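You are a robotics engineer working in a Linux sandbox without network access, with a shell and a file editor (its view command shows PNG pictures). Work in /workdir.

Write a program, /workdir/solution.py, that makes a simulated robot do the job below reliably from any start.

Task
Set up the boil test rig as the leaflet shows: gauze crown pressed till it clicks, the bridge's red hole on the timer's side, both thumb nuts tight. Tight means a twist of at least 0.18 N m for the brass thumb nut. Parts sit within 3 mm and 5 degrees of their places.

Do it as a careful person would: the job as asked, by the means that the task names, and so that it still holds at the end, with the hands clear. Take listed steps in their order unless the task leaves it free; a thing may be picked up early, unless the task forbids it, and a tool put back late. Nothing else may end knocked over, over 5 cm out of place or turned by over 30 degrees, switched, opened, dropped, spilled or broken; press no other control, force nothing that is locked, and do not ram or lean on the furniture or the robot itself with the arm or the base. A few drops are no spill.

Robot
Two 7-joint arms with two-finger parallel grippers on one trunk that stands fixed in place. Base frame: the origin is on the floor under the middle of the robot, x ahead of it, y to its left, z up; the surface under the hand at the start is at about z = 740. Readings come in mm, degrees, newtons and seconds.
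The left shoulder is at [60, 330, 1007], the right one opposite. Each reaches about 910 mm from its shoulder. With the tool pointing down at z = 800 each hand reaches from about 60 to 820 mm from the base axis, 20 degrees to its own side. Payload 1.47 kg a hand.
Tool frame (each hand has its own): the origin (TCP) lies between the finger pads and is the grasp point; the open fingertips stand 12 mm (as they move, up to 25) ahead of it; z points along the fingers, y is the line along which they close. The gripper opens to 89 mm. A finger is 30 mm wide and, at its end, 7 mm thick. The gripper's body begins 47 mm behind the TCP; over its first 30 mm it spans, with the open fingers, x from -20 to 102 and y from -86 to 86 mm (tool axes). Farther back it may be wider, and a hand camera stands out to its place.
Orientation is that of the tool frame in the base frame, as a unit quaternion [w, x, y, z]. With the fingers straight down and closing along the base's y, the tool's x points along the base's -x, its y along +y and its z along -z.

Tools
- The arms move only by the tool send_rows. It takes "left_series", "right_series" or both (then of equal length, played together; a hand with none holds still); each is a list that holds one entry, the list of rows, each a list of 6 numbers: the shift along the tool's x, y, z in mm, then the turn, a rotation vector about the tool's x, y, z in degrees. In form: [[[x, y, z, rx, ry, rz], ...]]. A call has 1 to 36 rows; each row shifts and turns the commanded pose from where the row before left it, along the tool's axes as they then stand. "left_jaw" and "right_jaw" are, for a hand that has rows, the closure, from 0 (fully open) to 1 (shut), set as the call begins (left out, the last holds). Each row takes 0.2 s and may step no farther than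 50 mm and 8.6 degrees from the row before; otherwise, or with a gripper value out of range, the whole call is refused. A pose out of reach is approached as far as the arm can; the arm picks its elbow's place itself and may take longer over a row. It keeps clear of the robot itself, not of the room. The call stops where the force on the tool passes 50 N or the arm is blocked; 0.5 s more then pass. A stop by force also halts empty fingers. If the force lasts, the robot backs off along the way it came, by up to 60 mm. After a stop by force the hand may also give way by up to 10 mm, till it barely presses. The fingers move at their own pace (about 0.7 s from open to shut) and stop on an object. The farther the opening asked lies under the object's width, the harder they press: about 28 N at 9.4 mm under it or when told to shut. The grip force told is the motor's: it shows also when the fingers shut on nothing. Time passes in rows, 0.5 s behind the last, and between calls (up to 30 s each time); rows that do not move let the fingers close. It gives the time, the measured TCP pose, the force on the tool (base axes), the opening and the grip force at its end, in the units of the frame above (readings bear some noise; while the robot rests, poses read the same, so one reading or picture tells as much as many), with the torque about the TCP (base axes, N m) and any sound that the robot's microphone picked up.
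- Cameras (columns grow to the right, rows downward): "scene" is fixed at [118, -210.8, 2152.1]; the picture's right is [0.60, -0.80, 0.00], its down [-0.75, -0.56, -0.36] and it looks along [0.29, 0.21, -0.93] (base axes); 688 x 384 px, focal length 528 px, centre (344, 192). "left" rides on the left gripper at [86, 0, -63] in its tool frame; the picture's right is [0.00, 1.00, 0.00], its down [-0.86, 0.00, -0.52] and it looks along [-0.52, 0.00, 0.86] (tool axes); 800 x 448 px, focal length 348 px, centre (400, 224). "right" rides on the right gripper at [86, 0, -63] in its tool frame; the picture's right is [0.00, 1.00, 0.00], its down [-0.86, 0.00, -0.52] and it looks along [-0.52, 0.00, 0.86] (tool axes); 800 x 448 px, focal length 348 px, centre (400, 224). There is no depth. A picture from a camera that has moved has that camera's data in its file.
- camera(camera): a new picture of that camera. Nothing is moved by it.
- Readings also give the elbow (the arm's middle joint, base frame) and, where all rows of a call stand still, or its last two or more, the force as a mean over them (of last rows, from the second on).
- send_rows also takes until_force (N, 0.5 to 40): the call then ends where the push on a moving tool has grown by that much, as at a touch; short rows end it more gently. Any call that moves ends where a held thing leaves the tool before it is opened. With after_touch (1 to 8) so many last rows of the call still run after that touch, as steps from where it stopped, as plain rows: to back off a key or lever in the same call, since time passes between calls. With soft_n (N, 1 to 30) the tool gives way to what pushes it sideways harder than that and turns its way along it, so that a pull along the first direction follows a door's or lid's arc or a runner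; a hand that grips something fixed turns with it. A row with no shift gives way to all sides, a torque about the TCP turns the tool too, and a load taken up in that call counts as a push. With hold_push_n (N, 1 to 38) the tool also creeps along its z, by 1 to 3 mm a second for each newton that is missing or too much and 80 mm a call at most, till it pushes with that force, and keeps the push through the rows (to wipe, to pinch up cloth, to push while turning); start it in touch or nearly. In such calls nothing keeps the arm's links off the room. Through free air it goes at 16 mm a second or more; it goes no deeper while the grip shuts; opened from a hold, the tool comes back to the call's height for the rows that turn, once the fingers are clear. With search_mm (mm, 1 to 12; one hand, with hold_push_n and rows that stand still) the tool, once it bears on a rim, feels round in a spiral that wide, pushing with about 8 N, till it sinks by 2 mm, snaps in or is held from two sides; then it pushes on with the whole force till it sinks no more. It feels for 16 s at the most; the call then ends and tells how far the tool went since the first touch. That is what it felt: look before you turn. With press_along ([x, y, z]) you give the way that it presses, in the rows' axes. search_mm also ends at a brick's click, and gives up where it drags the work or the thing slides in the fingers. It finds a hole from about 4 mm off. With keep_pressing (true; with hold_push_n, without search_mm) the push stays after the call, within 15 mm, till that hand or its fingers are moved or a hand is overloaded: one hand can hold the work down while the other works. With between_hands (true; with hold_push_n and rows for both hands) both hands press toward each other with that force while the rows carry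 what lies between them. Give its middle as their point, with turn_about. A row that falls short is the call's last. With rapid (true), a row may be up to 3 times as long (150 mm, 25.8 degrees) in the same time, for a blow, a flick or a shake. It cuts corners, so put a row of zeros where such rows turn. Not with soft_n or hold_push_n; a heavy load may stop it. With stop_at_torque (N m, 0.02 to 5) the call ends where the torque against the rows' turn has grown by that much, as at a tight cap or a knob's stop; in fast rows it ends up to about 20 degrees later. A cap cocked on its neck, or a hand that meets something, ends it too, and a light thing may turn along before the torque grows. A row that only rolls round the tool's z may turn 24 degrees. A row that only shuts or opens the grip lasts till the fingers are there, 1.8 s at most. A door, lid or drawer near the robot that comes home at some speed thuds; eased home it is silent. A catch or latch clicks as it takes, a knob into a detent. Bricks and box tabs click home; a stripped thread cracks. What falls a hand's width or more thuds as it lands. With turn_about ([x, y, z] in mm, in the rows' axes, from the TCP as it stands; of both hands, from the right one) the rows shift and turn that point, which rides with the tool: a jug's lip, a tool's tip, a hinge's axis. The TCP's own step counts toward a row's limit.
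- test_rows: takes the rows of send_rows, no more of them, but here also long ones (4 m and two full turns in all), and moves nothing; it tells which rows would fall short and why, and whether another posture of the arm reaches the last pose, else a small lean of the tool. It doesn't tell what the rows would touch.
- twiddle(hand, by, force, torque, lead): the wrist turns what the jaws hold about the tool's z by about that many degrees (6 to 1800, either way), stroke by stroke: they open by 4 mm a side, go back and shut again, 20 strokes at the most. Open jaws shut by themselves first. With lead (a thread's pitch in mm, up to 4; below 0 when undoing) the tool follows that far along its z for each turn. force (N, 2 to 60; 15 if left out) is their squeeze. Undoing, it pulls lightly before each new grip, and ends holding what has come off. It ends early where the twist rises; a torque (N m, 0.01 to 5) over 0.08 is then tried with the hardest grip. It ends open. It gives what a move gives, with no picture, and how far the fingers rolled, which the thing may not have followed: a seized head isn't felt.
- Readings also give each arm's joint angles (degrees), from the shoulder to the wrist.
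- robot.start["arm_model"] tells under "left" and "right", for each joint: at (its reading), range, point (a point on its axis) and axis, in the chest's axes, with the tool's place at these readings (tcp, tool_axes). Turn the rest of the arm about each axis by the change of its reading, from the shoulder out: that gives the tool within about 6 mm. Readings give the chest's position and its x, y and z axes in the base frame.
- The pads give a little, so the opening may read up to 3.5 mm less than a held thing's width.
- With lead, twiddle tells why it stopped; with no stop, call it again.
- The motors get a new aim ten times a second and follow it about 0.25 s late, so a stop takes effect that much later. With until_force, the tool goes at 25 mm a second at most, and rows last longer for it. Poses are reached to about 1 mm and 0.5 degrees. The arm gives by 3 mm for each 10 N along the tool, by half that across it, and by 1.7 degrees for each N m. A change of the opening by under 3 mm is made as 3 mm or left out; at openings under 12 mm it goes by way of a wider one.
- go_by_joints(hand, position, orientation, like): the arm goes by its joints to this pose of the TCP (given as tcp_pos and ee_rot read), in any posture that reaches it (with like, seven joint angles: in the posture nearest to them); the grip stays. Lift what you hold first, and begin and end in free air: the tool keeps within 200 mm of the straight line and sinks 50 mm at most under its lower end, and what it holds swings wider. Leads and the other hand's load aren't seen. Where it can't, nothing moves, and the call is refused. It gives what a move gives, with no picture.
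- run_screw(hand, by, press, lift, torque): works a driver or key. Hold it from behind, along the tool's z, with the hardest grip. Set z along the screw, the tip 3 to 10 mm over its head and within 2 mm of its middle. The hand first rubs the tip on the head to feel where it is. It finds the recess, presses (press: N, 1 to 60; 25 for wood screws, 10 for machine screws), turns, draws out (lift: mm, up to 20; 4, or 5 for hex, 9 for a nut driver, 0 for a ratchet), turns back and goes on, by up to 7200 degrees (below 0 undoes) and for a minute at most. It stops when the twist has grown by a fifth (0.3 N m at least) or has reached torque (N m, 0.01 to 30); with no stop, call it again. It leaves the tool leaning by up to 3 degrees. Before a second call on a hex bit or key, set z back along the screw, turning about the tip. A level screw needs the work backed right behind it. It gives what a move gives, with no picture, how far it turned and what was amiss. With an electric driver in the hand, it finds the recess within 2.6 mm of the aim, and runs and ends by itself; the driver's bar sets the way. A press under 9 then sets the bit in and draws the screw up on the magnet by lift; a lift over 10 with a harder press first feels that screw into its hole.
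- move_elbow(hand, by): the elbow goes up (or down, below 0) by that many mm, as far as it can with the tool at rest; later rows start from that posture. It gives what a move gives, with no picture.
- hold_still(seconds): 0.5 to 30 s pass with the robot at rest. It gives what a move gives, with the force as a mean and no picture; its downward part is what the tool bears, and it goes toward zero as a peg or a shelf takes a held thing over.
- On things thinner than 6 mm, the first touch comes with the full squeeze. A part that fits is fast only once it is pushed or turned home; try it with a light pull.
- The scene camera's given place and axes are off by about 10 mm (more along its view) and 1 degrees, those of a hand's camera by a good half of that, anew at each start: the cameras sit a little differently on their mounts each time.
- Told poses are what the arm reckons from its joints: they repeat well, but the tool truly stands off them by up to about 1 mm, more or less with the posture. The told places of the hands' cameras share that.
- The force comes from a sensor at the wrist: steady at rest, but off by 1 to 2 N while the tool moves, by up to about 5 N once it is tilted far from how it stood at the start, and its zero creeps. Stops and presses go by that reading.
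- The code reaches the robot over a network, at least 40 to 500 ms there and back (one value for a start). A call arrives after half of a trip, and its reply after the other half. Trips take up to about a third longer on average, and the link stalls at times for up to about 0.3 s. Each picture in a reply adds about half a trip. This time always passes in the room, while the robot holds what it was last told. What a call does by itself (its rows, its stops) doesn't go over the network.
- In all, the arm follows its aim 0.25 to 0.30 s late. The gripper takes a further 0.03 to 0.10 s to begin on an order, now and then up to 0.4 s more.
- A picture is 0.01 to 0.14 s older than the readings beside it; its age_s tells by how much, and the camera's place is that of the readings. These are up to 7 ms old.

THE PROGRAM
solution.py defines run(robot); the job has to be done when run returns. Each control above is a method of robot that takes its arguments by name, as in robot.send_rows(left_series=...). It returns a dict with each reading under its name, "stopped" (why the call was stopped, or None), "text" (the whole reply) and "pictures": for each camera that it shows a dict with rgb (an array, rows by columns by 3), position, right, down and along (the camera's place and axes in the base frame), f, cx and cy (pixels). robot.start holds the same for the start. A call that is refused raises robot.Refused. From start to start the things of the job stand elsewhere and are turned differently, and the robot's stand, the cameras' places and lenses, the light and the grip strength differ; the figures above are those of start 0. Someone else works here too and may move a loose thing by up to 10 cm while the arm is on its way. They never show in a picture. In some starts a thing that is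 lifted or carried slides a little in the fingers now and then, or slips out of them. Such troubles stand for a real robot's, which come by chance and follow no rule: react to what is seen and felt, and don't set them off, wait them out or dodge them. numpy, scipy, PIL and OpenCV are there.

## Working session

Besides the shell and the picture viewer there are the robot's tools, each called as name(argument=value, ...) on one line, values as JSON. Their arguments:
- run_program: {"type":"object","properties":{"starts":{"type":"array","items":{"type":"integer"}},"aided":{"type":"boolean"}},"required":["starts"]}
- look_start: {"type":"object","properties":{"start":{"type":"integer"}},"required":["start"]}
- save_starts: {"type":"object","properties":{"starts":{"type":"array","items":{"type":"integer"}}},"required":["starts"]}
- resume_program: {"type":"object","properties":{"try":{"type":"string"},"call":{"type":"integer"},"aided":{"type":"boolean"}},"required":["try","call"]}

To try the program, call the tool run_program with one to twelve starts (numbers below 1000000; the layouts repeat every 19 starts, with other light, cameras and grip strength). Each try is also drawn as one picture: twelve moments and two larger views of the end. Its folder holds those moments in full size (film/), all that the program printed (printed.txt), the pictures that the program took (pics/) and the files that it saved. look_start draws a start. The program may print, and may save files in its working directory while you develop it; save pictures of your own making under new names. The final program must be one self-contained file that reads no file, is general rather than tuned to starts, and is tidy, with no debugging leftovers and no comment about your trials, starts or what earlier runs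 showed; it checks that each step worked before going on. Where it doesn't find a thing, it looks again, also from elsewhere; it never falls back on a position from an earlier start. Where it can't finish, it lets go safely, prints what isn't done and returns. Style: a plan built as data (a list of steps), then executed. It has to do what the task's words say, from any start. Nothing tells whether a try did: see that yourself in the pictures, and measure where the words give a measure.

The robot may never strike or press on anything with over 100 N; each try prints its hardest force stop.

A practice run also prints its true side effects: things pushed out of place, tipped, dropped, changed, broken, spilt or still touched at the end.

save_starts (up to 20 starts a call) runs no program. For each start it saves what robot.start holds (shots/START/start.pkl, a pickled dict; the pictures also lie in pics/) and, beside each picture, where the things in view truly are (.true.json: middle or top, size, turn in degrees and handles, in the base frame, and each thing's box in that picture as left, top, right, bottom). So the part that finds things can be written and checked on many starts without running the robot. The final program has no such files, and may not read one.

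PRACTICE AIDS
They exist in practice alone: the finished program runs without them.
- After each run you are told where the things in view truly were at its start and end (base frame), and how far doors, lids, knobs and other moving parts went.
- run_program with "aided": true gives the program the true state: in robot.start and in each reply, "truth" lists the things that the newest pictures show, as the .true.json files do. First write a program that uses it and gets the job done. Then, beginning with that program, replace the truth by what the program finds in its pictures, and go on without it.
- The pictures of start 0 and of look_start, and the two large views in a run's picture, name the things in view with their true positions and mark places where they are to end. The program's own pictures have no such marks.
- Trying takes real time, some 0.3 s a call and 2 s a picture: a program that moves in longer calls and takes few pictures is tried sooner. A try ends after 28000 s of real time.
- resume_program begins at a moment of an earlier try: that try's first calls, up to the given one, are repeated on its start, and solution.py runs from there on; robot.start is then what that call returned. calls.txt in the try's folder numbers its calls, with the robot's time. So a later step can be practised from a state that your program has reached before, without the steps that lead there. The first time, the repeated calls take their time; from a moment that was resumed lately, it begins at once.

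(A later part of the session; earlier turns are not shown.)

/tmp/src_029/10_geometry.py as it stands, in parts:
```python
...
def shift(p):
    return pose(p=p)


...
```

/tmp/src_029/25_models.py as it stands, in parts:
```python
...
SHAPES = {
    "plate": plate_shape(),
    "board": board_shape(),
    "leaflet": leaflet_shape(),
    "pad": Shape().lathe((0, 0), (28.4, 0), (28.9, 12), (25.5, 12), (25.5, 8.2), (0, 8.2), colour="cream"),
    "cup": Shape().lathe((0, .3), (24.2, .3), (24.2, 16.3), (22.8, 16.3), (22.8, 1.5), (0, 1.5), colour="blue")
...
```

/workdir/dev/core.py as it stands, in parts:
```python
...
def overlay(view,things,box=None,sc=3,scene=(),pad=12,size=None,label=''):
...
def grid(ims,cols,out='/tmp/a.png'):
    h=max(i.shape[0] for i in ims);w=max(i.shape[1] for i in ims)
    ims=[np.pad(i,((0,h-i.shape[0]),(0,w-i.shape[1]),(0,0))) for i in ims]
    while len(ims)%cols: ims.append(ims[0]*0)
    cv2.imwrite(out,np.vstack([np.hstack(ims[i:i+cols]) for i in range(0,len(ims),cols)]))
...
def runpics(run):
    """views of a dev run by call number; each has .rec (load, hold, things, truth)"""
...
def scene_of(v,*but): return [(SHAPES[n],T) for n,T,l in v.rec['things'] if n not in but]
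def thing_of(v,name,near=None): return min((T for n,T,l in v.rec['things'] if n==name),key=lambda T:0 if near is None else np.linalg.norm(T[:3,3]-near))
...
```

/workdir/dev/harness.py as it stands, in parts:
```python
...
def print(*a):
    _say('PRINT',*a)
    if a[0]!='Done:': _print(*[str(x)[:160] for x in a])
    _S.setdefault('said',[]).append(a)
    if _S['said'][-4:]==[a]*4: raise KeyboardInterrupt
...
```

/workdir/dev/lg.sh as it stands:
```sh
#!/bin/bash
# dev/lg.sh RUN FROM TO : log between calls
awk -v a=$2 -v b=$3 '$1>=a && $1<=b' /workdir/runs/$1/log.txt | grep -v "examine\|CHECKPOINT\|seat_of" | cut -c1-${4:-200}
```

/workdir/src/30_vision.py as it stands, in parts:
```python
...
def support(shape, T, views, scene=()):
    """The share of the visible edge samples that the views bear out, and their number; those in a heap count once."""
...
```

run_program(starts=[39,63,45,46,47,49,51,52,55,56,48,44], aided=true)

```text
start 39: the program ran to its end; ended at 1599 s after 374 calls; force stops 0; side effects: none; picture: runs/030_start39/film.png
truly, at the start (base frame, mm): cream heat pad middle [378.0, 224.0, 756.0], turned 140.0 degrees; blue burner cup middle [412.0, 487.0, 758.0], turned 38.0 degrees; black felt wick middle [498.0, 487.0, 760.0], turned 149.0 degrees; tall mesh pot stand middle [530.0, 400.0, 784.0], turned -90.0 degrees; tapered test pot middle [364.0, -84.0, 776.0], turned 163.0 degrees; vented test pot lid middle [433.0, -200.0, 764.0], turned -90.0 degrees; half windscreen middle [690.0, 367.0, 791.0], turned -18.0 degrees; half windscreen middle [758.0, -134.0, 768.0], turned -106.0 degrees; square post middle [530.0, -155.0, 831.0], turned -90.0 degrees; square post middle [530.0, -225.0, 831.0], turned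 -90.0 degrees; thermometer bridge middle [485.0, 100.0, 757.0], turned -90.0 degrees; blue dial thermometer middle [571.0, -191.0, 769.0], turned 104.0 degrees; red dial thermometer middle [579.0, -246.0, 755.0], turned -15.0 degrees; yellow timer middle [412.0, -271.0, 761.0], turned -108.0 degrees; gauze crown middle [483.0, 286.0, 760.0], turned 121.0 degrees; brass thumb nut middle [438.0, 364.0, 759.0], turned -150.0 degrees
truly, at the end (base frame, mm): cream heat pad middle [615.0, 99.0, 768.0], turned 1.0 degrees; blue burner cup middle [616.0, 98.0, 778.0], turned 11.0 degrees; black felt wick middle [616.0, 98.0, 784.0], turned -19.0 degrees; tall mesh pot stand middle [530.0, 400.0, 784.0], turned -90.0 degrees; tapered test pot middle [364.0, -84.0, 776.0], turned 163.0 degrees; vented test pot lid middle [433.0, -200.0, 764.0], turned -90.0 degrees; half windscreen middle [690.0, 367.0, 791.0], turned -18.0 degrees; half windscreen middle [758.0, -134.0, 768.0], turned -106.0 degrees; square post middle [530.0, -155.0, 831.0], turned -90.0 degrees; thermometer bridge middle [485.0, 100.0, 757.0], turned -90.0 degrees; yellow timer middle [412.0, -271.0, 761.0], turned -108.0 degrees; gauze crown middle [483.0, 286.0, 760.0], turned 121.0 degrees; brass thumb nut middle [438.0, 364.0, 759.0], turned -150.0 degrees; brass thumb nut middle [400.0, 81.0, 759.0], turned -15.0 degrees; boil test rig leaflet middle [901.0, 76.0, 873.0], turned -87.0 degrees; test rig base middle [615.0, 100.0, 771.0], turned -90.0 degrees
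wick in the cup: the wick does not show in its seat
wick in the cup: the wick is not to be found
wick in the cup: no hand can get at the wick
wick in the cup: no hand can get at the wick
wick in the cup: no hand can get at the wick
wick in the cup: no hand can get at the wick
calls 374 sim 1599 real 4966 cpu 807
rss 447

start 63: the program ran to its end; ended at 2449 s after 593 calls; force stops 0; side effects: none; picture: runs/030_start63/film.png
truly, at the start (base frame, mm): cream heat pad middle [437.0, 218.0, 758.0], turned 11.0 degrees; blue burner cup middle [495.0, 450.0, 755.0], turned -22.0 degrees; black felt wick middle [371.0, 416.0, 758.0], turned -172.0 degrees; tall mesh pot stand middle [524.0, 337.0, 784.0], turned 26.0 degrees; tapered test pot middle [464.0, -133.0, 781.0], turned -5.0 degrees; vented test pot lid middle [410.0, -272.0, 764.0], turned 167.0 degrees; half windscreen middle [666.0, 333.0, 794.0], turned 17.0 degrees; half windscreen middle [741.0, -27.0, 782.0], turned -91.0 degrees; square post middle [530.0, -205.0, 831.0], turned -90.0 degrees; square post middle [530.0, -275.0, 831.0], turned -90.0 degrees; thermometer bridge middle [485.0, 50.0, 757.0], turned -90.0 degrees; blue dial thermometer middle [572.0, -297.0, 761.0], turned -5.0 degrees; red dial thermometer middle [671.0, -290.0, 810.0], turned -90.0 degrees; yellow timer middle [496.0, -321.0, 761.0], turned 12.0 degrees; gauze crown middle [557.0, 211.0, 760.0], turned 89.0 degrees; brass thumb nut middle [367.0, 212.0, 747.0], turned 5.0 degrees
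truly, at the end (base frame, mm): tall mesh pot stand middle [616.0, 50.0, 794.0], turned -90.0 degrees; tapered test pot middle [624.0, 50.0, 847.0], turned -90.0 degrees; vented test pot lid middle [616.0, 49.0, 882.0], turned 101.0 degrees; half windscreen middle [648.0, 50.0, 804.0], turned -90.0 degrees; half windscreen middle [584.0, 50.0, 804.0], turned 90.0 degrees; square post middle [616.0, 145.0, 841.0], turned -2.0 degrees; square post middle [615.0, -45.0, 841.0], turned -2.0 degrees; thermometer bridge middle [616.0, 50.0, 907.0], turned -90.0 degrees; blue dial thermometer middle [615.0, 50.0, 883.0], turned 173.0 degrees; red dial thermometer middle [616.0, 2.0, 872.0], turned -107.0 degrees; yellow timer middle [563.0, -40.0, 771.0], turned -90.0 degrees; brass thumb nut middle [615.0, -45.0, 919.0], turned 117.0 degrees; brass thumb nut middle [616.0, 145.0, 919.0], turned 40.0 degrees
bridge on the posts, red hole on the timer's side: the bridge does not show where it was
calls 593 sim 2449 real 6156 cpu 887
rss 276

start 45: the program ran to its end; ended at 3166 s after 768 calls; force stops 0; side effects: none; picture: runs/030_start45/film.png
truly, at the start (base frame, mm): cream heat pad middle [447.0, 237.0, 758.0], turned -103.0 degrees; blue burner cup middle [614.0, 308.0, 760.0], turned -115.0 degrees; black felt wick middle [491.0, 322.0, 763.0], turned 176.0 degrees; tall mesh pot stand middle [530.0, 250.0, 784.0], turned -90.0 degrees; tapered test pot middle [417.0, -229.0, 781.0], turned -81.0 degrees; vented test pot lid middle [433.0, -411.0, 764.0], turned -74.0 degrees; half windscreen middle [674.0, 174.0, 794.0], turned -76.0 degrees; half windscreen middle [640.0, -278.0, 794.0], turned -56.0 degrees; square post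 middle [530.0, -305.0, 831.0], turned -90.0 degrees; square post middle [530.0, -375.0, 831.0], turned -90.0 degrees; thermometer bridge middle [485.0, -50.0, 757.0], turned -90.0 degrees; blue dial thermometer middle [606.0, -390.0, 799.0], turned -90.0 degrees; red dial thermometer middle [700.0, -433.0, 754.0], turned -68.0 degrees; yellow timer middle [516.0, -265.0, 761.0], turned -163.0 degrees; gauze crown middle [558.0, 128.0, 760.0], turned -177.0 degrees; brass thumb nut middle [447.0, 146.0, 759.0], turned -108.0 degrees
truly, at the end (base frame, mm): cream heat pad middle [616.0, -50.0, 768.0], turned -20.0 degrees; tall mesh pot stand middle [615.0, -49.0, 794.0], turned 90.0 degrees; tapered test pot middle [623.0, -48.0, 847.0], turned -91.0 degrees; vented test pot lid middle [616.0, -49.0, 882.0], turned 85.0 degrees; half windscreen middle [647.0, -50.0, 804.0], turned -91.0 degrees; half windscreen middle [583.0, -50.0, 804.0], turned 90.0 degrees; square post middle [615.0, -144.0, 841.0], turned -91.0 degrees; square post middle [615.0, 44.0, 841.0], turned 179.0 degrees; thermometer bridge middle [616.0, -50.0, 907.0], turned -90.0 degrees; blue dial thermometer middle [616.0, -50.0, 883.0], turned 46.0 degrees; red dial thermometer middle [615.0, -97.0, 872.0], turned 107.0 degrees; yellow timer middle [562.0, -139.0, 771.0], turned -90.0 degrees; gauze crown middle [615.0, -51.0, 790.0], turned -146.0 degrees; brass thumb nut middle [615.0, 44.0, 919.0], turned 15.0 degrees; brass thumb nut middle [615.0, -144.0, 919.0], turned -158.0 degrees
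heat pad in the inner ring: the pad does not show where it was
far windscreen in the groove: the fingers did not get round the screen
far windscreen in the groove: the left hand did not get where it was sent
far windscreen in the groove: the left hand did not get where it was sent
calls 768 sim 3166 real 7384 cpu 1312
rss 410

start 46: the program ran to its end; ended at 2483 s after 634 calls; force stops 0; side effects: none; picture: runs/030_start46/film.png
truly, at the start (base frame, mm): cream heat pad middle [362.0, 142.0, 758.0], turned 99.0 degrees; blue burner cup middle [383.0, 273.0, 760.0], turned -90.0 degrees; black felt wick middle [326.0, 374.0, 759.0], turned 12.0 degrees; tall mesh pot stand middle [480.0, 300.0, 784.0], turned -90.0 degrees; tapered test pot middle [330.0, -137.0, 782.0], turned -120.0 degrees; vented test pot lid middle [403.0, -357.0, 764.0], turned -162.0 degrees; half windscreen middle [583.0, 303.0, 794.0], turned -71.0 degrees; half windscreen middle [587.0, -171.0, 794.0], turned -173.0 degrees; square post middle [480.0, -255.0, 831.0], turned -90.0 degrees; square post middle [480.0, -325.0, 831.0], turned -90.0 degrees; thermometer bridge middle [435.0, 0.0, 757.0], turned -90.0 degrees; blue dial thermometer middle [555.0, -340.0, 799.0], turned -90.0 degrees; red dial thermometer middle [415.0, -282.0, 762.0], turned 83.0 degrees; yellow timer middle [450.0, -146.0, 761.0], turned 83.0 degrees; gauze crown middle [361.0, 61.0, 760.0], turned -120.0 degrees; brass thumb nut middle [538.0, 175.0, 759.0], turned 123.0 degrees
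truly, at the end (base frame, mm): cream heat pad middle [566.0, 0.0, 768.0], turned 111.0 degrees; tall mesh pot stand middle [565.0, 0.0, 794.0], turned -90.0 degrees; tapered test pot middle [573.0, -1.0, 847.0], turned -88.0 degrees; vented test pot lid middle [566.0, -1.0, 882.0], turned -177.0 degrees; half windscreen middle [533.0, 0.0, 804.0], turned 90.0 degrees; half windscreen middle [597.0, 0.0, 804.0], turned -90.0 degrees; square post middle [565.0, 95.0, 841.0], turned 179.0 degrees; square post middle [565.0, -95.0, 841.0], turned -91.0 degrees; thermometer bridge middle [565.0, 0.0, 907.0], turned -90.0 degrees; blue dial thermometer middle [565.0, 0.0, 883.0], turned -160.0 degrees; red dial thermometer middle [565.0, -48.0, 872.0], turned -167.0 degrees; yellow timer middle [512.0, -90.0, 771.0], turned -90.0 degrees; gauze crown middle [565.0, 1.0, 790.0], turned -16.0 degrees; brass thumb nut middle [565.0, 95.0, 919.0], turned -83.0 degrees; brass thumb nut middle [565.0, -95.0, 919.0], turned 8.0 degrees
calls 634 sim 2483 real 6336 cpu 982
rss 272

start 47: the program ran to its end; ended at 2984 s after 792 calls; force stops 0; side effects: none; picture: runs/030_start47/film.png
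truly, at the start (base frame, mm): cream heat pad middle [363.0, 89.0, 758.0], turned -137.0 degrees; blue burner cup middle [383.0, 173.0, 760.0], turned -90.0 degrees; black felt wick middle [358.0, 300.0, 757.0], turned -72.0 degrees; tall mesh pot stand middle [500.0, 219.0, 784.0], turned -40.0 degrees; tapered test pot middle [370.0, -501.0, 776.0], turned -97.0 degrees; vented test pot lid middle [399.0, -395.0, 764.0], turned -94.0 degrees; half windscreen middle [605.0, 150.0, 794.0], turned -90.0 degrees; half windscreen middle [605.0, -320.0, 794.0], turned -90.0 degrees; square post middle [480.0, -355.0, 831.0], turned -90.0 degrees; square post middle [480.0, -425.0, 831.0], turned -90.0 degrees; thermometer bridge middle [435.0, -100.0, 757.0], turned -90.0 degrees; blue dial thermometer middle [553.0, -415.0, 769.0], turned -92.0 degrees; red dial thermometer middle [622.0, -440.0, 810.0], turned -90.0 degrees; yellow timer middle [477.0, -296.0, 761.0], turned 49.0 degrees; gauze crown middle [474.0, 104.0, 760.0], turned 134.0 degrees; brass thumb nut middle [369.0, -3.0, 759.0], turned -15.0 degrees
truly, at the end (base frame, mm): cream heat pad middle [565.0, -100.0, 768.0], turned -128.0 degrees; tall mesh pot stand middle [566.0, -99.0, 794.0], turned 90.0 degrees; tapered test pot middle [573.0, -99.0, 847.0], turned -90.0 degrees; vented test pot lid middle [565.0, -99.0, 882.0], turned 12.0 degrees; half windscreen middle [533.0, -99.0, 804.0], turned 90.0 degrees; half windscreen middle [598.0, -99.0, 804.0], turned -90.0 degrees; square post middle [565.0, -195.0, 841.0], turned -92.0 degrees; square post middle [565.0, -5.0, 841.0], turned -1.0 degrees; thermometer bridge middle [566.0, -99.0, 907.0], turned -90.0 degrees; blue dial thermometer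 middle [566.0, -100.0, 883.0], turned -5.0 degrees; red dial thermometer middle [566.0, -146.0, 872.0], turned -146.0 degrees; yellow timer middle [513.0, -189.0, 771.0], turned -90.0 degrees; gauze crown middle [565.0, -101.0, 790.0], turned 170.0 degrees; brass thumb nut middle [565.0, -5.0, 919.0], turned 32.0 degrees; brass thumb nut middle [565.0, -195.0, 919.0], turned 149.0 degrees
mesh stand round the burner: the stand does not show in its seat
pot on the stand: the pot slipped out of the fingers
pot on the stand: stopped in row 1 (right hand): the held thing left the tool; the commanded pose is now the measured one
bridge on the posts, red hole on the timer's side: the bridge slipped out of the fingers
right thumb nut tight: stopped in row 7 (right hand): the held thing left the tool; the commanded pose is now the measured one
red thermometer in the red hole: stopped in row 19 (right hand): the held thing left the tool; the commanded pose is now the measured one
red thermometer in the red hole: the red does not go into its seat
calls 792 sim 2984 real 7050 cpu 1180
rss 276

start 49: the program ran to its end; ended at 2667 s after 650 calls; force stops 0; side effects: none; picture: runs/030_start49/film.png
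truly, at the start (base frame, mm): cream heat pad middle [424.0, 225.0, 755.0], turned 11.0 degrees; blue burner cup middle [556.0, 449.0, 755.0], turned -125.0 degrees; black felt wick middle [422.0, 352.0, 758.0], turned 20.0 degrees; tall mesh pot stand middle [636.0, 346.0, 784.0], turned -149.0 degrees; tapered test pot middle [451.0, -93.0, 781.0], turned 90.0 degrees; vented test pot lid middle [448.0, -245.0, 764.0], turned -62.0 degrees; half windscreen middle [728.0, 249.0, 794.0], turned -91.0 degrees; half windscreen middle [707.0, -171.0, 794.0], turned -86.0 degrees; square post middle [580.0, -205.0, 831.0], turned -90.0 degrees; square post middle [580.0, -275.0, 831.0], turned -90.0 degrees; thermometer bridge middle [548.0, 78.0, 757.0], turned 93.0 degrees; blue dial thermometer middle [696.0, -176.0, 799.0], turned -38.0 degrees; red dial thermometer middle [721.0, -290.0, 810.0], turned -90.0 degrees; yellow timer middle [624.0, -123.0, 761.0], turned -58.0 degrees; gauze crown middle [457.0, 83.0, 760.0], turned 151.0 degrees; brass thumb nut middle [490.0, 271.0, 759.0], turned 90.0 degrees
truly, at the end (base frame, mm): cream heat pad middle [664.0, 50.0, 768.0], turned -101.0 degrees; tall mesh pot stand middle [666.0, 50.0, 794.0], turned -90.0 degrees; tapered test pot middle [673.0, 50.0, 847.0], turned -93.0 degrees; vented test pot lid middle [665.0, 50.0, 882.0], turned 142.0 degrees; half windscreen middle [697.0, 50.0, 804.0], turned -90.0 degrees; half windscreen middle [633.0, 50.0, 804.0], turned 90.0 degrees; square post middle [665.0, -45.0, 841.0], turned -1.0 degrees; square post middle [665.0, 145.0, 841.0], turned -1.0 degrees; thermometer bridge middle [666.0, 50.0, 907.0], turned -90.0 degrees; blue dial thermometer middle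 [666.0, 51.0, 883.0], turned 75.0 degrees; red dial thermometer middle [665.0, 4.0, 872.0], turned 16.0 degrees; yellow timer middle [612.0, -40.0, 771.0], turned -90.0 degrees; brass thumb nut middle [665.0, -45.0, 919.0], turned -18.0 degrees; brass thumb nut middle [665.0, 145.0, 919.0], turned 57.0 degrees
heat pad in the inner ring: the pad slipped out of the fingers
calls 650 sim 2667 real 6385 cpu 949
rss 289

start 51: the program ran to its end; ended at 2416 s after 606 calls; force stops 0; side effects: none; picture: runs/030_start51/film.png
truly, at the start (base frame, mm): cream heat pad middle [433.0, 235.0, 758.0], turned -90.0 degrees; blue burner cup middle [394.0, 314.0, 760.0], turned 20.0 degrees; black felt wick middle [376.0, 400.0, 759.0], turned 108.0 degrees; tall mesh pot stand middle [574.0, 272.0, 784.0], turned -133.0 degrees; tapered test pot middle [389.0, -89.0, 781.0], turned 134.0 degrees; vented test pot lid middle [462.0, -259.0, 764.0], turned 86.0 degrees; half windscreen middle [687.0, 255.0, 794.0], turned -98.0 degrees; half windscreen middle [712.0, -139.0, 791.0], turned 148.0 degrees; square post middle [530.0, -205.0, 831.0], turned -90.0 degrees; square post middle [530.0, -275.0, 831.0], turned -90.0 degrees; thermometer bridge middle [485.0, 50.0, 757.0], turned -90.0 degrees; blue dial thermometer middle [606.0, -290.0, 799.0], turned -90.0 degrees; red dial thermometer middle [582.0, -207.0, 762.0], turned 12.0 degrees; yellow timer middle [481.0, -336.0, 759.0], turned -143.0 degrees; gauze crown middle [564.0, 436.0, 758.0], turned -103.0 degrees; brass thumb nut middle [436.0, 163.0, 759.0], turned -41.0 degrees
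truly, at the end (base frame, mm): cream heat pad middle [616.0, 50.0, 768.0], turned -136.0 degrees; tall mesh pot stand middle [616.0, 50.0, 794.0], turned -90.0 degrees; tapered test pot middle [623.0, 50.0, 847.0], turned -93.0 degrees; vented test pot lid middle [615.0, 50.0, 882.0], turned -125.0 degrees; half windscreen middle [647.0, 50.0, 804.0], turned -89.0 degrees; half windscreen middle [583.0, 51.0, 804.0], turned 90.0 degrees; square post middle [615.0, 145.0, 841.0], turned -2.0 degrees; square post middle [615.0, -45.0, 841.0], turned -1.0 degrees; thermometer bridge middle [617.0, 51.0, 907.0], turned -90.0 degrees; blue dial thermometer middle [617.0, 51.0, 883.0], turned -169.0 degrees; red dial thermometer middle [616.0, 3.0, 872.0], turned 173.0 degrees; yellow timer middle [562.0, -40.0, 771.0], turned -90.0 degrees; gauze crown middle [615.0, 50.0, 790.0], turned 169.0 degrees; brass thumb nut middle [615.0, -45.0, 919.0], turned 134.0 degrees; brass thumb nut middle [615.0, 145.0, 919.0], turned -105.0 degrees
wick in the cup: stopped in row 9 (left hand): the held thing left the tool; the commanded pose is now the measured one
calls 606 sim 2416 real 6257 cpu 928
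rss 295

start 52: the program ran to its end; ended at 3092 s after 703 calls; force stops 0; side effects: none; picture: runs/030_start52/film.png
truly, at the start (base frame, mm): cream heat pad middle [383.0, 135.0, 758.0], turned -90.0 degrees; blue burner cup middle [342.0, 231.0, 760.0], turned 180.0 degrees; black felt wick middle [555.0, 315.0, 763.0], turned -94.0 degrees; tall mesh pot stand middle [477.0, 190.0, 784.0], turned 174.0 degrees; tapered test pot middle [391.0, -240.0, 781.0], turned -90.0 degrees; vented test pot lid middle [362.0, -372.0, 764.0], turned -135.0 degrees; half windscreen middle [634.0, 192.0, 794.0], turned 138.0 degrees; half windscreen middle [664.0, -236.0, 790.0], turned -3.0 degrees; square post middle [480.0, -305.0, 831.0], turned -90.0 degrees; square post middle [480.0, -375.0, 831.0], turned -90.0 degrees; thermometer bridge middle [435.0, -50.0, 757.0], turned -90.0 degrees; blue dial thermometer middle [567.0, -364.0, 769.0], turned -96.0 degrees; red dial thermometer middle [621.0, -390.0, 810.0], turned -90.0 degrees; yellow timer middle [473.0, -246.0, 761.0], turned 158.0 degrees; gauze crown middle [387.0, 336.0, 758.0], turned 4.0 degrees; brass thumb nut middle [317.0, 141.0, 747.0], turned -125.0 degrees
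truly, at the end (base frame, mm): tall mesh pot stand middle [566.0, -50.0, 794.0], turned 90.0 degrees; tapered test pot middle [573.0, -50.0, 847.0], turned -90.0 degrees; vented test pot lid middle [566.0, -50.0, 882.0], turned -173.0 degrees; half windscreen middle [534.0, -50.0, 804.0], turned 90.0 degrees; half windscreen middle [597.0, -50.0, 804.0], turned -89.0 degrees; square post middle [565.0, -145.0, 841.0], turned -91.0 degrees; square post middle [565.0, 45.0, 841.0], turned 178.0 degrees; thermometer bridge middle [566.0, -49.0, 907.0], turned -90.0 degrees; blue dial thermometer middle [566.0, -50.0, 883.0], turned -49.0 degrees; red dial thermometer middle [567.0, -96.0, 872.0], turned 4.0 degrees; yellow timer middle [513.0, -139.0, 771.0], turned -90.0 degrees; brass thumb nut middle [565.0, -145.0, 919.0], turned 158.0 degrees; brass thumb nut middle [565.0, 45.0, 919.0], turned -82.0 degrees
pot on the stand: the pot does not show in its seat
pot on the stand: the pot does not show in its seat
pot on the stand: the pot does not show in its seat
calls 703 sim 3092 real 6968 cpu 1139
rss 297

start 55: the program ran to its end; ended at 2814 s after 726 calls; force stops 0; side effects: none; picture: runs/030_start55/film.png
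truly, at the start (base frame, mm): cream heat pad middle [433.0, 185.0, 758.0], turned -90.0 degrees; blue burner cup middle [435.0, 292.0, 760.0], turned -11.0 degrees; black felt wick middle [420.0, 113.0, 763.0], turned 139.0 degrees; tall mesh pot stand middle [557.0, 316.0, 784.0], turned -36.0 degrees; tapered test pot middle [399.0, -185.0, 781.0], turned 114.0 degrees; vented test pot lid middle [433.0, -300.0, 764.0], turned -90.0 degrees; half windscreen middle [766.0, 306.0, 768.0], turned -89.0 degrees; half windscreen middle [690.0, -226.0, 794.0], turned -88.0 degrees; square post middle [530.0, -255.0, 831.0], turned -90.0 degrees; square post middle [530.0, -325.0, 831.0], turned -90.0 degrees; thermometer bridge middle [485.0, 0.0, 757.0], turned -90.0 degrees; blue dial thermometer middle [591.0, -309.0, 762.0], turned -37.0 degrees; red dial thermometer middle [673.0, -340.0, 810.0], turned -90.0 degrees; yellow timer middle [441.0, -372.0, 761.0], turned -70.0 degrees; gauze crown middle [569.0, 187.0, 760.0], turned 8.0 degrees; brass thumb nut middle [420.0, 45.0, 759.0], turned -90.0 degrees
truly, at the end (base frame, mm): cream heat pad middle [616.0, 0.0, 768.0], turned -24.0 degrees; tall mesh pot stand middle [615.0, 1.0, 794.0], turned -90.0 degrees; tapered test pot middle [623.0, 1.0, 847.0], turned -90.0 degrees; vented test pot lid middle [614.0, 1.0, 882.0], turned -4.0 degrees; half windscreen middle [583.0, 1.0, 804.0], turned 90.0 degrees; half windscreen middle [648.0, 0.0, 804.0], turned -90.0 degrees; square post middle [615.0, 95.0, 841.0], turned -1.0 degrees; square post middle [615.0, -94.0, 841.0], turned -91.0 degrees; thermometer bridge middle [615.0, 0.0, 907.0], turned -89.0 degrees; blue dial thermometer middle [615.0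, 1.0, 883.0], turned 109.0 degrees; red dial thermometer middle [615.0, -46.0, 872.0], turned 33.0 degrees; yellow timer middle [563.0, -89.0, 771.0], turned -90.0 degrees; brass thumb nut middle [615.0, -94.0, 919.0], turned -72.0 degrees; brass thumb nut middle [615.0, 95.0, 919.0], turned -25.0 degrees
calls 726 sim 2814 real 6889 cpu 1185
rss 423

start 56: the program ran to its end; ended at 2840 s after 747 calls; force stops 0; side effects: none; picture: runs/030_start56/film.png
truly, at the start (base frame, mm): cream heat pad middle [614.0, 258.0, 758.0], turned 80.0 degrees; blue burner cup middle [542.0, 446.0, 756.0], turned -121.0 degrees; black felt wick middle [420.0, 210.0, 763.0], turned -105.0 degrees; tall mesh pot stand middle [384.0, 411.0, 779.0], turned 151.0 degrees; tapered test pot middle [495.0, -123.0, 781.0], turned 86.0 degrees; vented test pot lid middle [449.0, -311.0, 764.0], turned 11.0 degrees; half windscreen middle [754.0, 288.0, 789.0], turned -165.0 degrees; half windscreen middle [669.0, -178.0, 794.0], turned -174.0 degrees; square post middle [530.0, -205.0, 831.0], turned -90.0 degrees; square post middle [530.0, -275.0, 831.0], turned -90.0 degrees; thermometer bridge middle [485.0, 50.0, 757.0], turned -90.0 degrees; blue dial thermometer middle [573.0, -369.0, 787.0], turned 8.0 degrees; red dial thermometer middle [671.0, -290.0, 810.0], turned -90.0 degrees; yellow timer middle [369.0, -55.0, 756.0], turned 161.0 degrees; gauze crown middle [369.0, 303.0, 755.0], turned 22.0 degrees; brass thumb nut middle [394.0, 133.0, 759.0], turned 38.0 degrees
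truly, at the end (base frame, mm): tall mesh pot stand middle [615.0, 50.0, 794.0], turned 110.0 degrees; tapered test pot middle [623.0, 50.0, 847.0], turned -90.0 degrees; vented test pot lid middle [615.0, 50.0, 882.0], turned -76.0 degrees; half windscreen middle [582.0, 49.0, 804.0], turned 90.0 degrees; half windscreen middle [647.0, 50.0, 804.0], turned -90.0 degrees; square post middle [615.0, 144.0, 841.0], turned -1.0 degrees; square post middle [615.0, -45.0, 841.0], turned -90.0 degrees; thermometer bridge middle [615.0, 50.0, 907.0], turned -89.0 degrees; blue dial thermometer middle [614.0, 50.0, 883.0], turned 5.0 degrees; red dial thermometer middle [615.0, 3.0, 872.0], turned -114.0 degrees; yellow timer middle [561.0, -41.0, 771.0], turned -90.0 degrees; brass thumb nut middle [615.0, 144.0, 919.0], turned -173.0 degrees; brass thumb nut middle [615.0, -44.0, 919.0], turned -168.0 degrees
calls 747 sim 2840 real 6893 cpu 1162
rss 515

start 48: the program ran to its end; ended at 2578 s after 638 calls; force stops 0; side effects: none; picture: runs/030_start48/film.png
truly, at the start (base frame, mm): cream heat pad middle [525.0, 150.0, 758.0], turned 92.0 degrees; blue burner cup middle [533.0, 223.0, 760.0], turned -90.0 degrees; black felt wick middle [472.0, 297.0, 758.0], turned -123.0 degrees; tall mesh pot stand middle [629.0, 321.0, 784.0], turned -8.0 degrees; tapered test pot middle [498.0, -193.0, 781.0], turned 150.0 degrees; vented test pot lid middle [543.0, -403.0, 764.0], turned -78.0 degrees; half windscreen middle [752.0, 206.0, 794.0], turned 50.0 degrees; half windscreen middle [823.0, -207.0, 790.0], turned 177.0 degrees; square post middle [630.0, -305.0, 831.0], turned -90.0 degrees; square post middle [630.0, -375.0, 831.0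], turned -90.0 degrees; thermometer bridge middle [585.0, -50.0, 757.0], turned -90.0 degrees; blue dial thermometer middle [686.0, -331.0, 769.0], turned -149.0 degrees; red dial thermometer middle [772.0, -390.0, 810.0], turned -90.0 degrees; yellow timer middle [662.0, -245.0, 761.0], turned 141.0 degrees; gauze crown middle [635.0, 197.0, 760.0], turned -73.0 degrees; brass thumb nut middle [509.0, 53.0, 759.0], turned -4.0 degrees
truly, at the end (base frame, mm): cream heat pad middle [716.0, -49.0, 768.0], turned 17.0 degrees; tall mesh pot stand middle [715.0, -50.0, 794.0], turned 90.0 degrees; tapered test pot middle [723.0, -50.0, 847.0], turned -90.0 degrees; vented test pot lid middle [715.0, -49.0, 882.0], turned -165.0 degrees; half windscreen middle [684.0, -49.0, 804.0], turned 90.0 degrees; half windscreen middle [747.0, -50.0, 804.0], turned -90.0 degrees; square post middle [715.0, 45.0, 841.0], turned 179.0 degrees; square post middle [715.0, -144.0, 841.0], turned 178.0 degrees; thermometer bridge middle [715.0, -49.0, 907.0], turned -90.0 degrees; blue dial thermometer middle [716.0, -50.0, 883.0], turned -109.0 degrees; red dial thermometer middle [716.0, -97.0, 872.0], turned -75.0 degrees; yellow timer middle [663.0, -139.0, 771.0], turned -90.0 degrees; gauze crown middle [716.0, -50.0, 790.0], turned -177.0 degrees; brass thumb nut middle [715.0, 45.0, 919.0], turned 140.0 degrees; brass thumb nut middle [715.0, -144.0, 919.0], turned -176.0 degrees
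blue thermometer in the blue hole: the blue slipped out of the fingers
calls 638 sim 2578 real 6370 cpu 951
rss 281

start 44: the program ran to its end; ended at 2411 s after 590 calls; force stops 0; side effects: none; picture: runs/030_start44/film.png
truly, at the start (base frame, mm): cream heat pad middle [437.0, 218.0, 758.0], turned 11.0 degrees; blue burner cup middle [495.0, 450.0, 755.0], turned -22.0 degrees; black felt wick middle [371.0, 416.0, 758.0], turned -172.0 degrees; tall mesh pot stand middle [524.0, 337.0, 784.0], turned 26.0 degrees; tapered test pot middle [464.0, -133.0, 781.0], turned -5.0 degrees; vented test pot lid middle [410.0, -272.0, 764.0], turned 167.0 degrees; half windscreen middle [666.0, 333.0, 794.0], turned 17.0 degrees; half windscreen middle [741.0, -27.0, 782.0], turned -91.0 degrees; square post middle [530.0, -205.0, 831.0], turned -90.0 degrees; square post middle [530.0, -275.0, 831.0], turned -90.0 degrees; thermometer bridge middle [485.0, 50.0, 757.0], turned -90.0 degrees; blue dial thermometer middle [572.0, -297.0, 761.0], turned -5.0 degrees; red dial thermometer middle [671.0, -290.0, 810.0], turned -90.0 degrees; yellow timer middle [496.0, -321.0, 761.0], turned 12.0 degrees; gauze crown middle [557.0, 211.0, 760.0], turned 89.0 degrees; brass thumb nut middle [367.0, 212.0, 747.0], turned 5.0 degrees
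truly, at the end (base frame, mm): tall mesh pot stand middle [616.0, 50.0, 794.0], turned -90.0 degrees; tapered test pot middle [624.0, 49.0, 847.0], turned -90.0 degrees; vented test pot lid middle [616.0, 49.0, 882.0], turned 105.0 degrees; half windscreen middle [647.0, 51.0, 804.0], turned -90.0 degrees; half windscreen middle [583.0, 50.0, 804.0], turned 90.0 degrees; square post middle [615.0, 145.0, 841.0], turned -1.0 degrees; square post middle [615.0, -45.0, 841.0], turned -92.0 degrees; thermometer bridge middle [615.0, 50.0, 907.0], turned -90.0 degrees; blue dial thermometer middle [616.0, 51.0, 883.0], turned -172.0 degrees; red dial thermometer middle [616.0, 3.0, 872.0], turned 48.0 degrees; yellow timer middle [562.0, -40.0, 771.0], turned -90.0 degrees; brass thumb nut middle [615.0, -45.0, 919.0], turned 104.0 degrees; brass thumb nut middle [615.0, 145.0, 919.0], turned 41.0 degrees
calls 590 sim 2411 real 6053 cpu 873
rss 274
```

```bash
cd /workdir; pkill -f mon.sh; sort -k2 -n -r /tmp/mon.txt | head -2; awk 'NR%40==0' /tmp/mon.txt | head -14; dev/lg.sh 030_start39 108 200 190 | head -70
```

```text
21:14:50 3160 554 516 823 8.32 14 15 237 15 241 15 410 15 244 15 219 15 259 15 250 15 230 15 240 15 214 15 385 15 413
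21:14:34 3157 556 517 826 8.16 14 15 237 15 241 15 410 15 244 15 219 15 259 15 250 15 230 15 240 15 214 15 385 15 413
19:59:39 2977 731 514 1007 10.42 14 15 263 15 263 15 268 15 263 15 263 15 261 15 270 15 253 15 252 15 261 15 260 15 266
20:09:54 2962 860 400 1022 11.52 14 15 263 15 263 15 270 15 263 15 263 15 251 15 270 15 254 15 262 15 267 15 260 15 271
20:20:10 2779 1063 380 1205 9.58 14 15 235 15 238 15 234 15 239 15 212 15 256 15 248 15 267 15 237 15 267 15 260 15 271
20:30:22 2914 827 484 1070 8.07 14 15 236 15 239 15 237 15 240 15 217 15 257 15 248 15 241 15 238 15 214 15 485 15 242
20:40:35 3118 612 496 866 10.61 14 15 236 15 239 15 238 15 240 15 218 15 257 15 249 15 242 15 238 15 418 15 486 15 242
20:50:48 2978 740 509 1006 9.71 14 15 229 15 240 15 238 15 240 15 218 15 258 15 249 15 229 15 239 15 383 15 384 15 243
21:01:02 2981 719 529 1003 9.54 14 15 236 15 240 15 341 15 269 15 219 15 258 15 250 15 230 15 239 15 269 15 384 15 243
21:11:16 3093 627 511 891 9.83 14 15 237 15 240 15 371 15 244 15 219 15 259 15 250 15 230 15 240 15 214 15 385 15 395
21:21:24 2687 1050 494 1297 4.64 14 15 238 15 241 15 275 15 245 15 219 15 259 15 250 15 230 15 240 15 385 15 236
21:31:31 2695 1107 432 1289 5.65 14 15 238 15 241 15 276 15 245 15 220 15 259 15 251 15 231 15 240 15 386 15 237
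21:41:35 1542 2273 419 2442 1.39 14 15 238 15 277 15 246 15 386 15 237
21:51:38 609 3277 348 3375 0.40 14 15 277
 109 . r go_by_joints p [-255. 123.1 239.9] F [0.7 0.2 0.1] w 70.7 0.0
 111 support 0.63/243 [-235.3 124. -11.9]
 112 . r until_force=5 p [-245.2 124.4 14.6] F [0.8 0.2 0.2] w 70.7 0.0
 113 . r right_jaw=0.46 p [-245.2 124.3 14.5] F [0.6 0.1 0.6] w 58.0 24.2
 114 < inspect [0.3 -0. 28.2 -0. -176. 0.1] err[-0.8 0.3 0.1] t21/21 0.55/242 0.55 0.55 0.32 0.31 0.11 0.55
 115 . r until_force=12 p [-246. 124.6 43.7] F [0.8 0.3 -0.2] w 58.0 24.0
 116 < inspect [0.3 -0. 28.2 -0. -176. 0.1] err[-0.6 -0.4 0.3] t21/21 0.51/242 0.51 0.51 0.30 0.28 0.10 0.51
 116 > insert Move(right pad c5.1 w58 p-4 lean17/4 seat) 'heat pad in th' [545s/1836s]
 118 < inspect [0.3 -0. 28.2 -0. -176. 0.1] err[0.4 -0. 0.7] t0/0 0.53/242 0.53 0.53 0.26 0.26 0.27 0.53
 119 . r until_force=3.0 p [0.4 -0.2 28.5] F [0.6 0.2 0.6] w 58.0 23.8 stopped in row 8 TOUCH
 119 < lower 0.27 
 120 . r right_jaw=0.2 p [0.4 -0.2 28.4] F [0.7 0.1 0. ] w 70.7 0.0
 125 < check <pad [0.1 -0.8 5.9] t0> off 0.9 0.2 err[-0.1 -0.9 0.1] t0/0 0.67/454 0.30 0.65 0.42 0.65 0.65 0.67
 125 PRINT Done: heat pad in the inner ring
 125 > do 'burner cup on ' [575s/1921s]
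 127 . r go_by_joints p [-315. -639.9 287.5] F [0.6 0.3 0. ] w 88.7 0.0
 128 . r p [-315.3 -639.9 287.7] F [0.6 0.2 0.1] w 88.7 0.1
 132 . l go_by_joints p [-158.9 388.6 239.9] F [-1.5 0.2 -0.2] w 88.7 0.1
 136 < locate 3views <cup [-203.6 386.1 -5.1] t25>err[-0.8 -0.3 0.9] t25/26
 136 > take Move(left cup c1.8 w52 p-0 lean25/0 seat) [614s/2026s]
 138 support 0.49/247 [-203.3 383.7 -11.1]
 139 . l until_force=5 p [-203.6 396.2 14.5] F [-0.4 -0.1 -0.2] w 65.7 0.1
 140 . l left_jaw=0.52 p [-203.7 396.4 14.6] F [-0.5 0. -0.5] w 52.4 22.9
 141 < inspect [0.2 0.4 28.6 155.6 89.8 -0.4] err[-0.1 0.2 0.9] t25/26 0.46/248 0.50 0.48 0.28 0.25 0.16 0.32
 142 . l until_force=12 p [-203.4 396.2 45.4] F [-0.2 -0.4 -0.3] w 52.4 23.0
 143 < inspect [0.2 0.4 28.6 155.6 89.8 -0.4] err[-0.8 0. 1.7] t25/26 0.50/248 0.50 0.51 0.26 0.23 0.18 0.52
 143 > insert Move(left cup c1.8 w52 p-0 lean25/0 seat) 'burner cup on ' [637s/2067s]
 145 < inspect [0.2 0.4 28.6 155.6 89.8 -0.4] err[0.3 0.3 -0.1] t0/1 0.48/248 0.52 0.52 0.28 0.26 0.22 0.52
 146 . l until_force=3.0 p [1.1 -0.9 37.1] F [-0.9 0.2 0.8] w 52.4 22.5 stopped in row 8 TOUCH
 146 < lower 0.50 
 147 . l left_jaw=0.26 p [1.1 -0.9 37.1] F [-1. 0.2 0.3] w 65.7 0.1
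 152 < check <cup [0.5 -2. 14.5] t0> off 2.0 0.4 err[-0.7 -0. 0.6] t0/0 0.58/469 0.60 0.58 0.63 0.58 0.51 0.43
 152 PRINT Done: burner cup on the pad
 152 > do 'wick in the cu' [666s/2155s]
 158 < locate 3views <wick [-117.1 386.8 -2.1] t34>err[-0.3 -0.3 0.4] t34/34
 158 > take Move(left wick c2.4 w43 p-8 lean26/8 seat) [690s/2240s]
 160 support 0.69/96 [-116.9 379.9 -11.1]
 161 . l until_force=5 p [-117.4 398. 20.2] F [0.1 0.2 0. ] w 55.5 0.1
 162 . l left_jaw=0.63 p [-117.2 399.2 21.1] F [-0.6 1.4 2.2] w 34.4 4.2
 163 < inspect [-0.6 -2.2 37.5 -138.7 -106.5 -9.7] err[-0.3 -1. 0.4] t34/34
 164 . l until_force=12 p [-117.7 398.1 49.5] F [0.2 0.1 -0.3] w 34.1 2.9
 165 < inspect [-0.6 -2.2 37.5 -138.7 -106.5 -9.7] err[-0.8 -1. 0.7] t34/34
 165 > insert Move(left wick c2.4 w43 p-8 lean26/8 seat) 'wick in the cu' [710s/2263s]
 167 < inspect [-0.6 -2.2 37.5 -138.7 -106.5 -9.7] err[0. 0.3 -0.3] t0/0
 168 . l until_force=3.0 p [0.4 0.6 51.3] F [-0.6 0.7 0.8] w 34.1 2.8 stopped in row 11 TOUCH
 168 < lower 2.51 
 169 . l left_jaw=0.37 p [0.4 0.6 51.3] F [-0.6 0.6 0.1] w 55.5 0.1
 174 . l go_by_joints p [-20.4 -39.7 240.5] F [-1.4 1.4 0.8] w 88.7 0.0
 176 < check <wick [0.9 -2.3 26.5] t1> off 4.7 1.4 err[-0.3 -0.4 4.9] t1/0 0.34/136 0.34 0.36 0.36 0.36 0.49 0.33
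 176 PRINT wick in the cup: the wick does not show in its seat
 198 . l go_by_joints p [-315.2 439.9 288.8] F [-0.9 0.5 0. ] w 88.7 0.1
 199 . l p [-315.2 439.8 288.9] F [-0.8 0.6 -0.3] w 88.7 0.1
```

```bash
cd /workdir; python3 - <<'E' | cut -c1-150 | head -75
import pstats,glob
s=pstats.Stats(*glob.glob('/workdir/runs/030_*/prof.out'))
rows=sorted(((v[3]/12,v[2]/12,v[0]//12,k[2],k[1]) for k,v in s.stats.items() if 'solution' in k[0]),reverse=True)
for r in rows[:70]:
    if r[3] not in('g','<genexpr>','<listcomp>','<lambda>','run','_newdo','persist','do'): print('%.0f %.0f %d %s %d'%r,end=' | ')
E
```

```text
669 0 19 attempt 1757 | 474 0 95 best 776 | 291 2 27124 edges 535 | 286 0 1 _newsurvey 1936 | 286 0 1 survey 1275 | 284 0 19 locate 1340 | 266 36 2652
```

```bash
cd /workdir; export OMP_NUM_THREADS=1; awk '$1>=176' runs/030_start39/log.txt | grep -v " \. " | cut -c1-200 | head -30; cat > /tmp/q.py <<'E'
exec(open('/workdir/dev/core.py').read())
P=runpics('030_start39');ns=[r['n'] for r in P.recs if 170<r['n']<186];print(ns)
ims=[]
for n in ns[:5]:
    v=P[n];T=shift((.9,-1.9,11.3));sc=scene_of(v,'wick')
    ims.append(overlay(v,[(SHAPES['wick'],T)],scene=sc,size=300,pad=25,label=str(n)));print(n,support(SHAPES['wick'],T,[v],sc))
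for n in ns[:5]:
    v=P[n];ims.append(overlay(v,[(SHAPES['cup'],thing_of(v,'cup'))],scene=[(SHAPES['wick'],T)],size=300,pad=15))
grid(ims,5)
E
python3 /tmp/q.py; python3 - <<'E' | cut -c1-1500
import pstats,glob
s=pstats.Stats(*glob.glob('/workdir/runs/030_*/prof.out'))
rows=sorted(((v[3]/12,v[2]/12,v[0]//12,k[2]) for k,v in s.stats.items() if 'solution' in k[0]),reverse=True)
for r in rows[:70]:
    if r[3] not in('g','<genexpr>','<listcomp>','<lambda>','run','_newdo','persist','do'): print('%.0f %.0f %d %s'%r,end=' | ')
E
```

```text
 176 < check <wick [0.9 -2.3 26.5] t1> off 4.7 1.4 err[-0.3 -0.4 4.9] t1/0 0.34/136 0.34 0.36 0.36 0.36 0.49 0.33
 176 PRINT wick in the cup: the wick does not show in its seat
 183 < examine ([4.5 -3.7 15.7 26.7 -5.9 -146.2] 0.27) 0.38/244 0.38 0.39 0.39 0.39 0.33 0.25
 195 < examine ([-5.6 6.7 0. 0. 0. -17.5] 0.22) 0.26/84 0.26 0.28 0.28 0.28 0.22 0.33
 231 < examine ([205. 110.3 -6.1 111.9 8.3 -137.6] 0.17) 0.47/44 0.47 0.48 0.48 0.48 0.25 0.28
 240 < examine ([-234. -173.6 -23.5 2.6 -24.6 31.3] 0.20) 0.22/129 0.22 0.23 0.23 0.23 0.16 0.18
 249 < examine ([211.5 -561.1 -21.9 -27.2 42.7 -18.9] 0.23) 0.33/213 0.33 0.33 0.33 0.33 0.19 0.27
 249 < locate () <wick [230.1 -541.6 -13.5] t13>err[229. -539.6 -35.1] t13/0
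 249 PRINT wick in the cup: the wick is not to be found
 258 < examine ([234.4 -532.8 -31.8 47.1 28.4 -15. ] 0.22) 0.27/217 0.27 0.29 0.29 0.29 0.18 0.25
 275 < examine ([211.8 -554.7 -17.9 -41.2 33.6 -53.9] 0.19) 0.28/211 0.28 0.29 0.29 0.29 0.19 0.24
 311 < examine ([241. -529.5 -31.9 46.2 24.7 -9.5] 0.18) 0.25/252 0.25 0.27 0.27 0.27 0.19 0.25
 318 < examine ([239.7 -211.1 -5. -79. 25. 105.4] 0.40) 0.47/70 0.47 0.48 0.48 0.48 0.36 0.63
 318 < locate 3views <wick [232.5 -203.8 -1.2] t69>err[231.4 -201.8 -22.8] t69/0
 318 PRINT wick in the cup: no hand can get at the wick
 318 > review [1279s/3672s]
 351 < examine ([248.9 -204.3 -0.8 -75.9 1.7 79.6] 0.50) 0.69/57 0.69 0.69 0.69 0.69 0.69 0.40
 351 < locate 3views <wick [241.7 -197. 3.2] t69>err[240.6 -195. -18.4] t69/0
 358 < examine ([265.8 -187. -3. -78.4 34.6 115.7] 0.41) 0.59/28 0.59 0.59 0.59 0.59 0.59 0.61
 358 < locate 3views <wick [258.6 -179.6 1. ] t69>err[257.4 -177.7 -20.6] t69/0
 358 PRINT wick in the cup: no hand can get at the wick
 366 < examine ([264.9 -186.1 -2.6 -78.8 34. 116. ] 0.44) 0.62/28 0.62 0.63 0.63 0.63 0.63 0.62
 366 < locate 3views <wick [257.7 -178.8 1.3] t69>err[256.5 -176.8 -20.3] t69/0
 366 PRINT wick in the cup: no hand can get at the wick
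 374 < examine ([268.8 -182.4 -4.4 -78.1 18.5 99.3] 0.48) 0.63/29 0.63 0.63 0.63 0.63 0.63 0.64
 374 < locate 3views <wick [261.7 -175.1 -0.4] t69>err[260.5 -173.1 -22. ] t69/0
 374 PRINT wick in the cup: no hand can get at the wick
[172, 176, 178, 181, 183, 185]
172 (np.float64(0.29716508643965267), np.float64(76.770670995671))
176 (np.float64(0.3491129694262148), np.float64(52.333333333333336))
178 (np.float64(0.2748830527890191), np.float64(76.25000000000001))
181 (np.float64(0.44293514575395837), np.float64(71.99999999999999))
183 (np.float64(0.336404998258186), np.float64(69.33333333333334))
669 0 19 attempt | 474 0 95 best | 291 2 27124 edges | 286 0 1 _newsurvey | 286 0 1 survey | 284 0 19 locate | 266 36 2652 solve | 260 26 27126 sees | 253 6 1714 fit | 188 105 3131 rate | 165 21 54294 forward | 164 0 193 _swing | 164 0 193 swing_to | 164 0 178 travel | 162 0 51 near | 158 0 2998 support | 157 5 2998 support | 150 0 21 examine | 132 0 116 options | 131 0 193 way_over | 131 1 234 handling | 127 0 1388 nearest | 118 0 137 glance | 116 0 16 insert | 112 1 39 look_round | 109 22 384425 spin | 108 0 16 check | 89 0 16 bring | 89 0 37 ends | 85 0 18 plan | 83 0 1192 evidence | 77 0 204 polish | 76 11 19869 match | 75 34 4541 clearance | 72 30 129624 hides | 67 0 548 strain | 62 0 54 inspect | 58 0 942 belief | 49 0 17 shaft | 49 16 1074036 unit | 48 0 18 take | 43 0 18 effort | 43 16 156750 through_boxes | 42 0 35 notice | 41 0 280 _missing | 41 0 280 missing | 38 3 370209 inverse | 37 0 428 refit | 35 0 2 calibrate | 34 0 371 send | 32 1 1463 room | 31 6 158956 sample | 30 7 179 cues | 28 0 0 review | 26 8 29044 outline | 25 0 168 choose | 22 0 95 climb | 22 4 1637 obstacles | 22 5 142981 project | 22 7 396246 swing | 22 21 1126040 carry | 
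```

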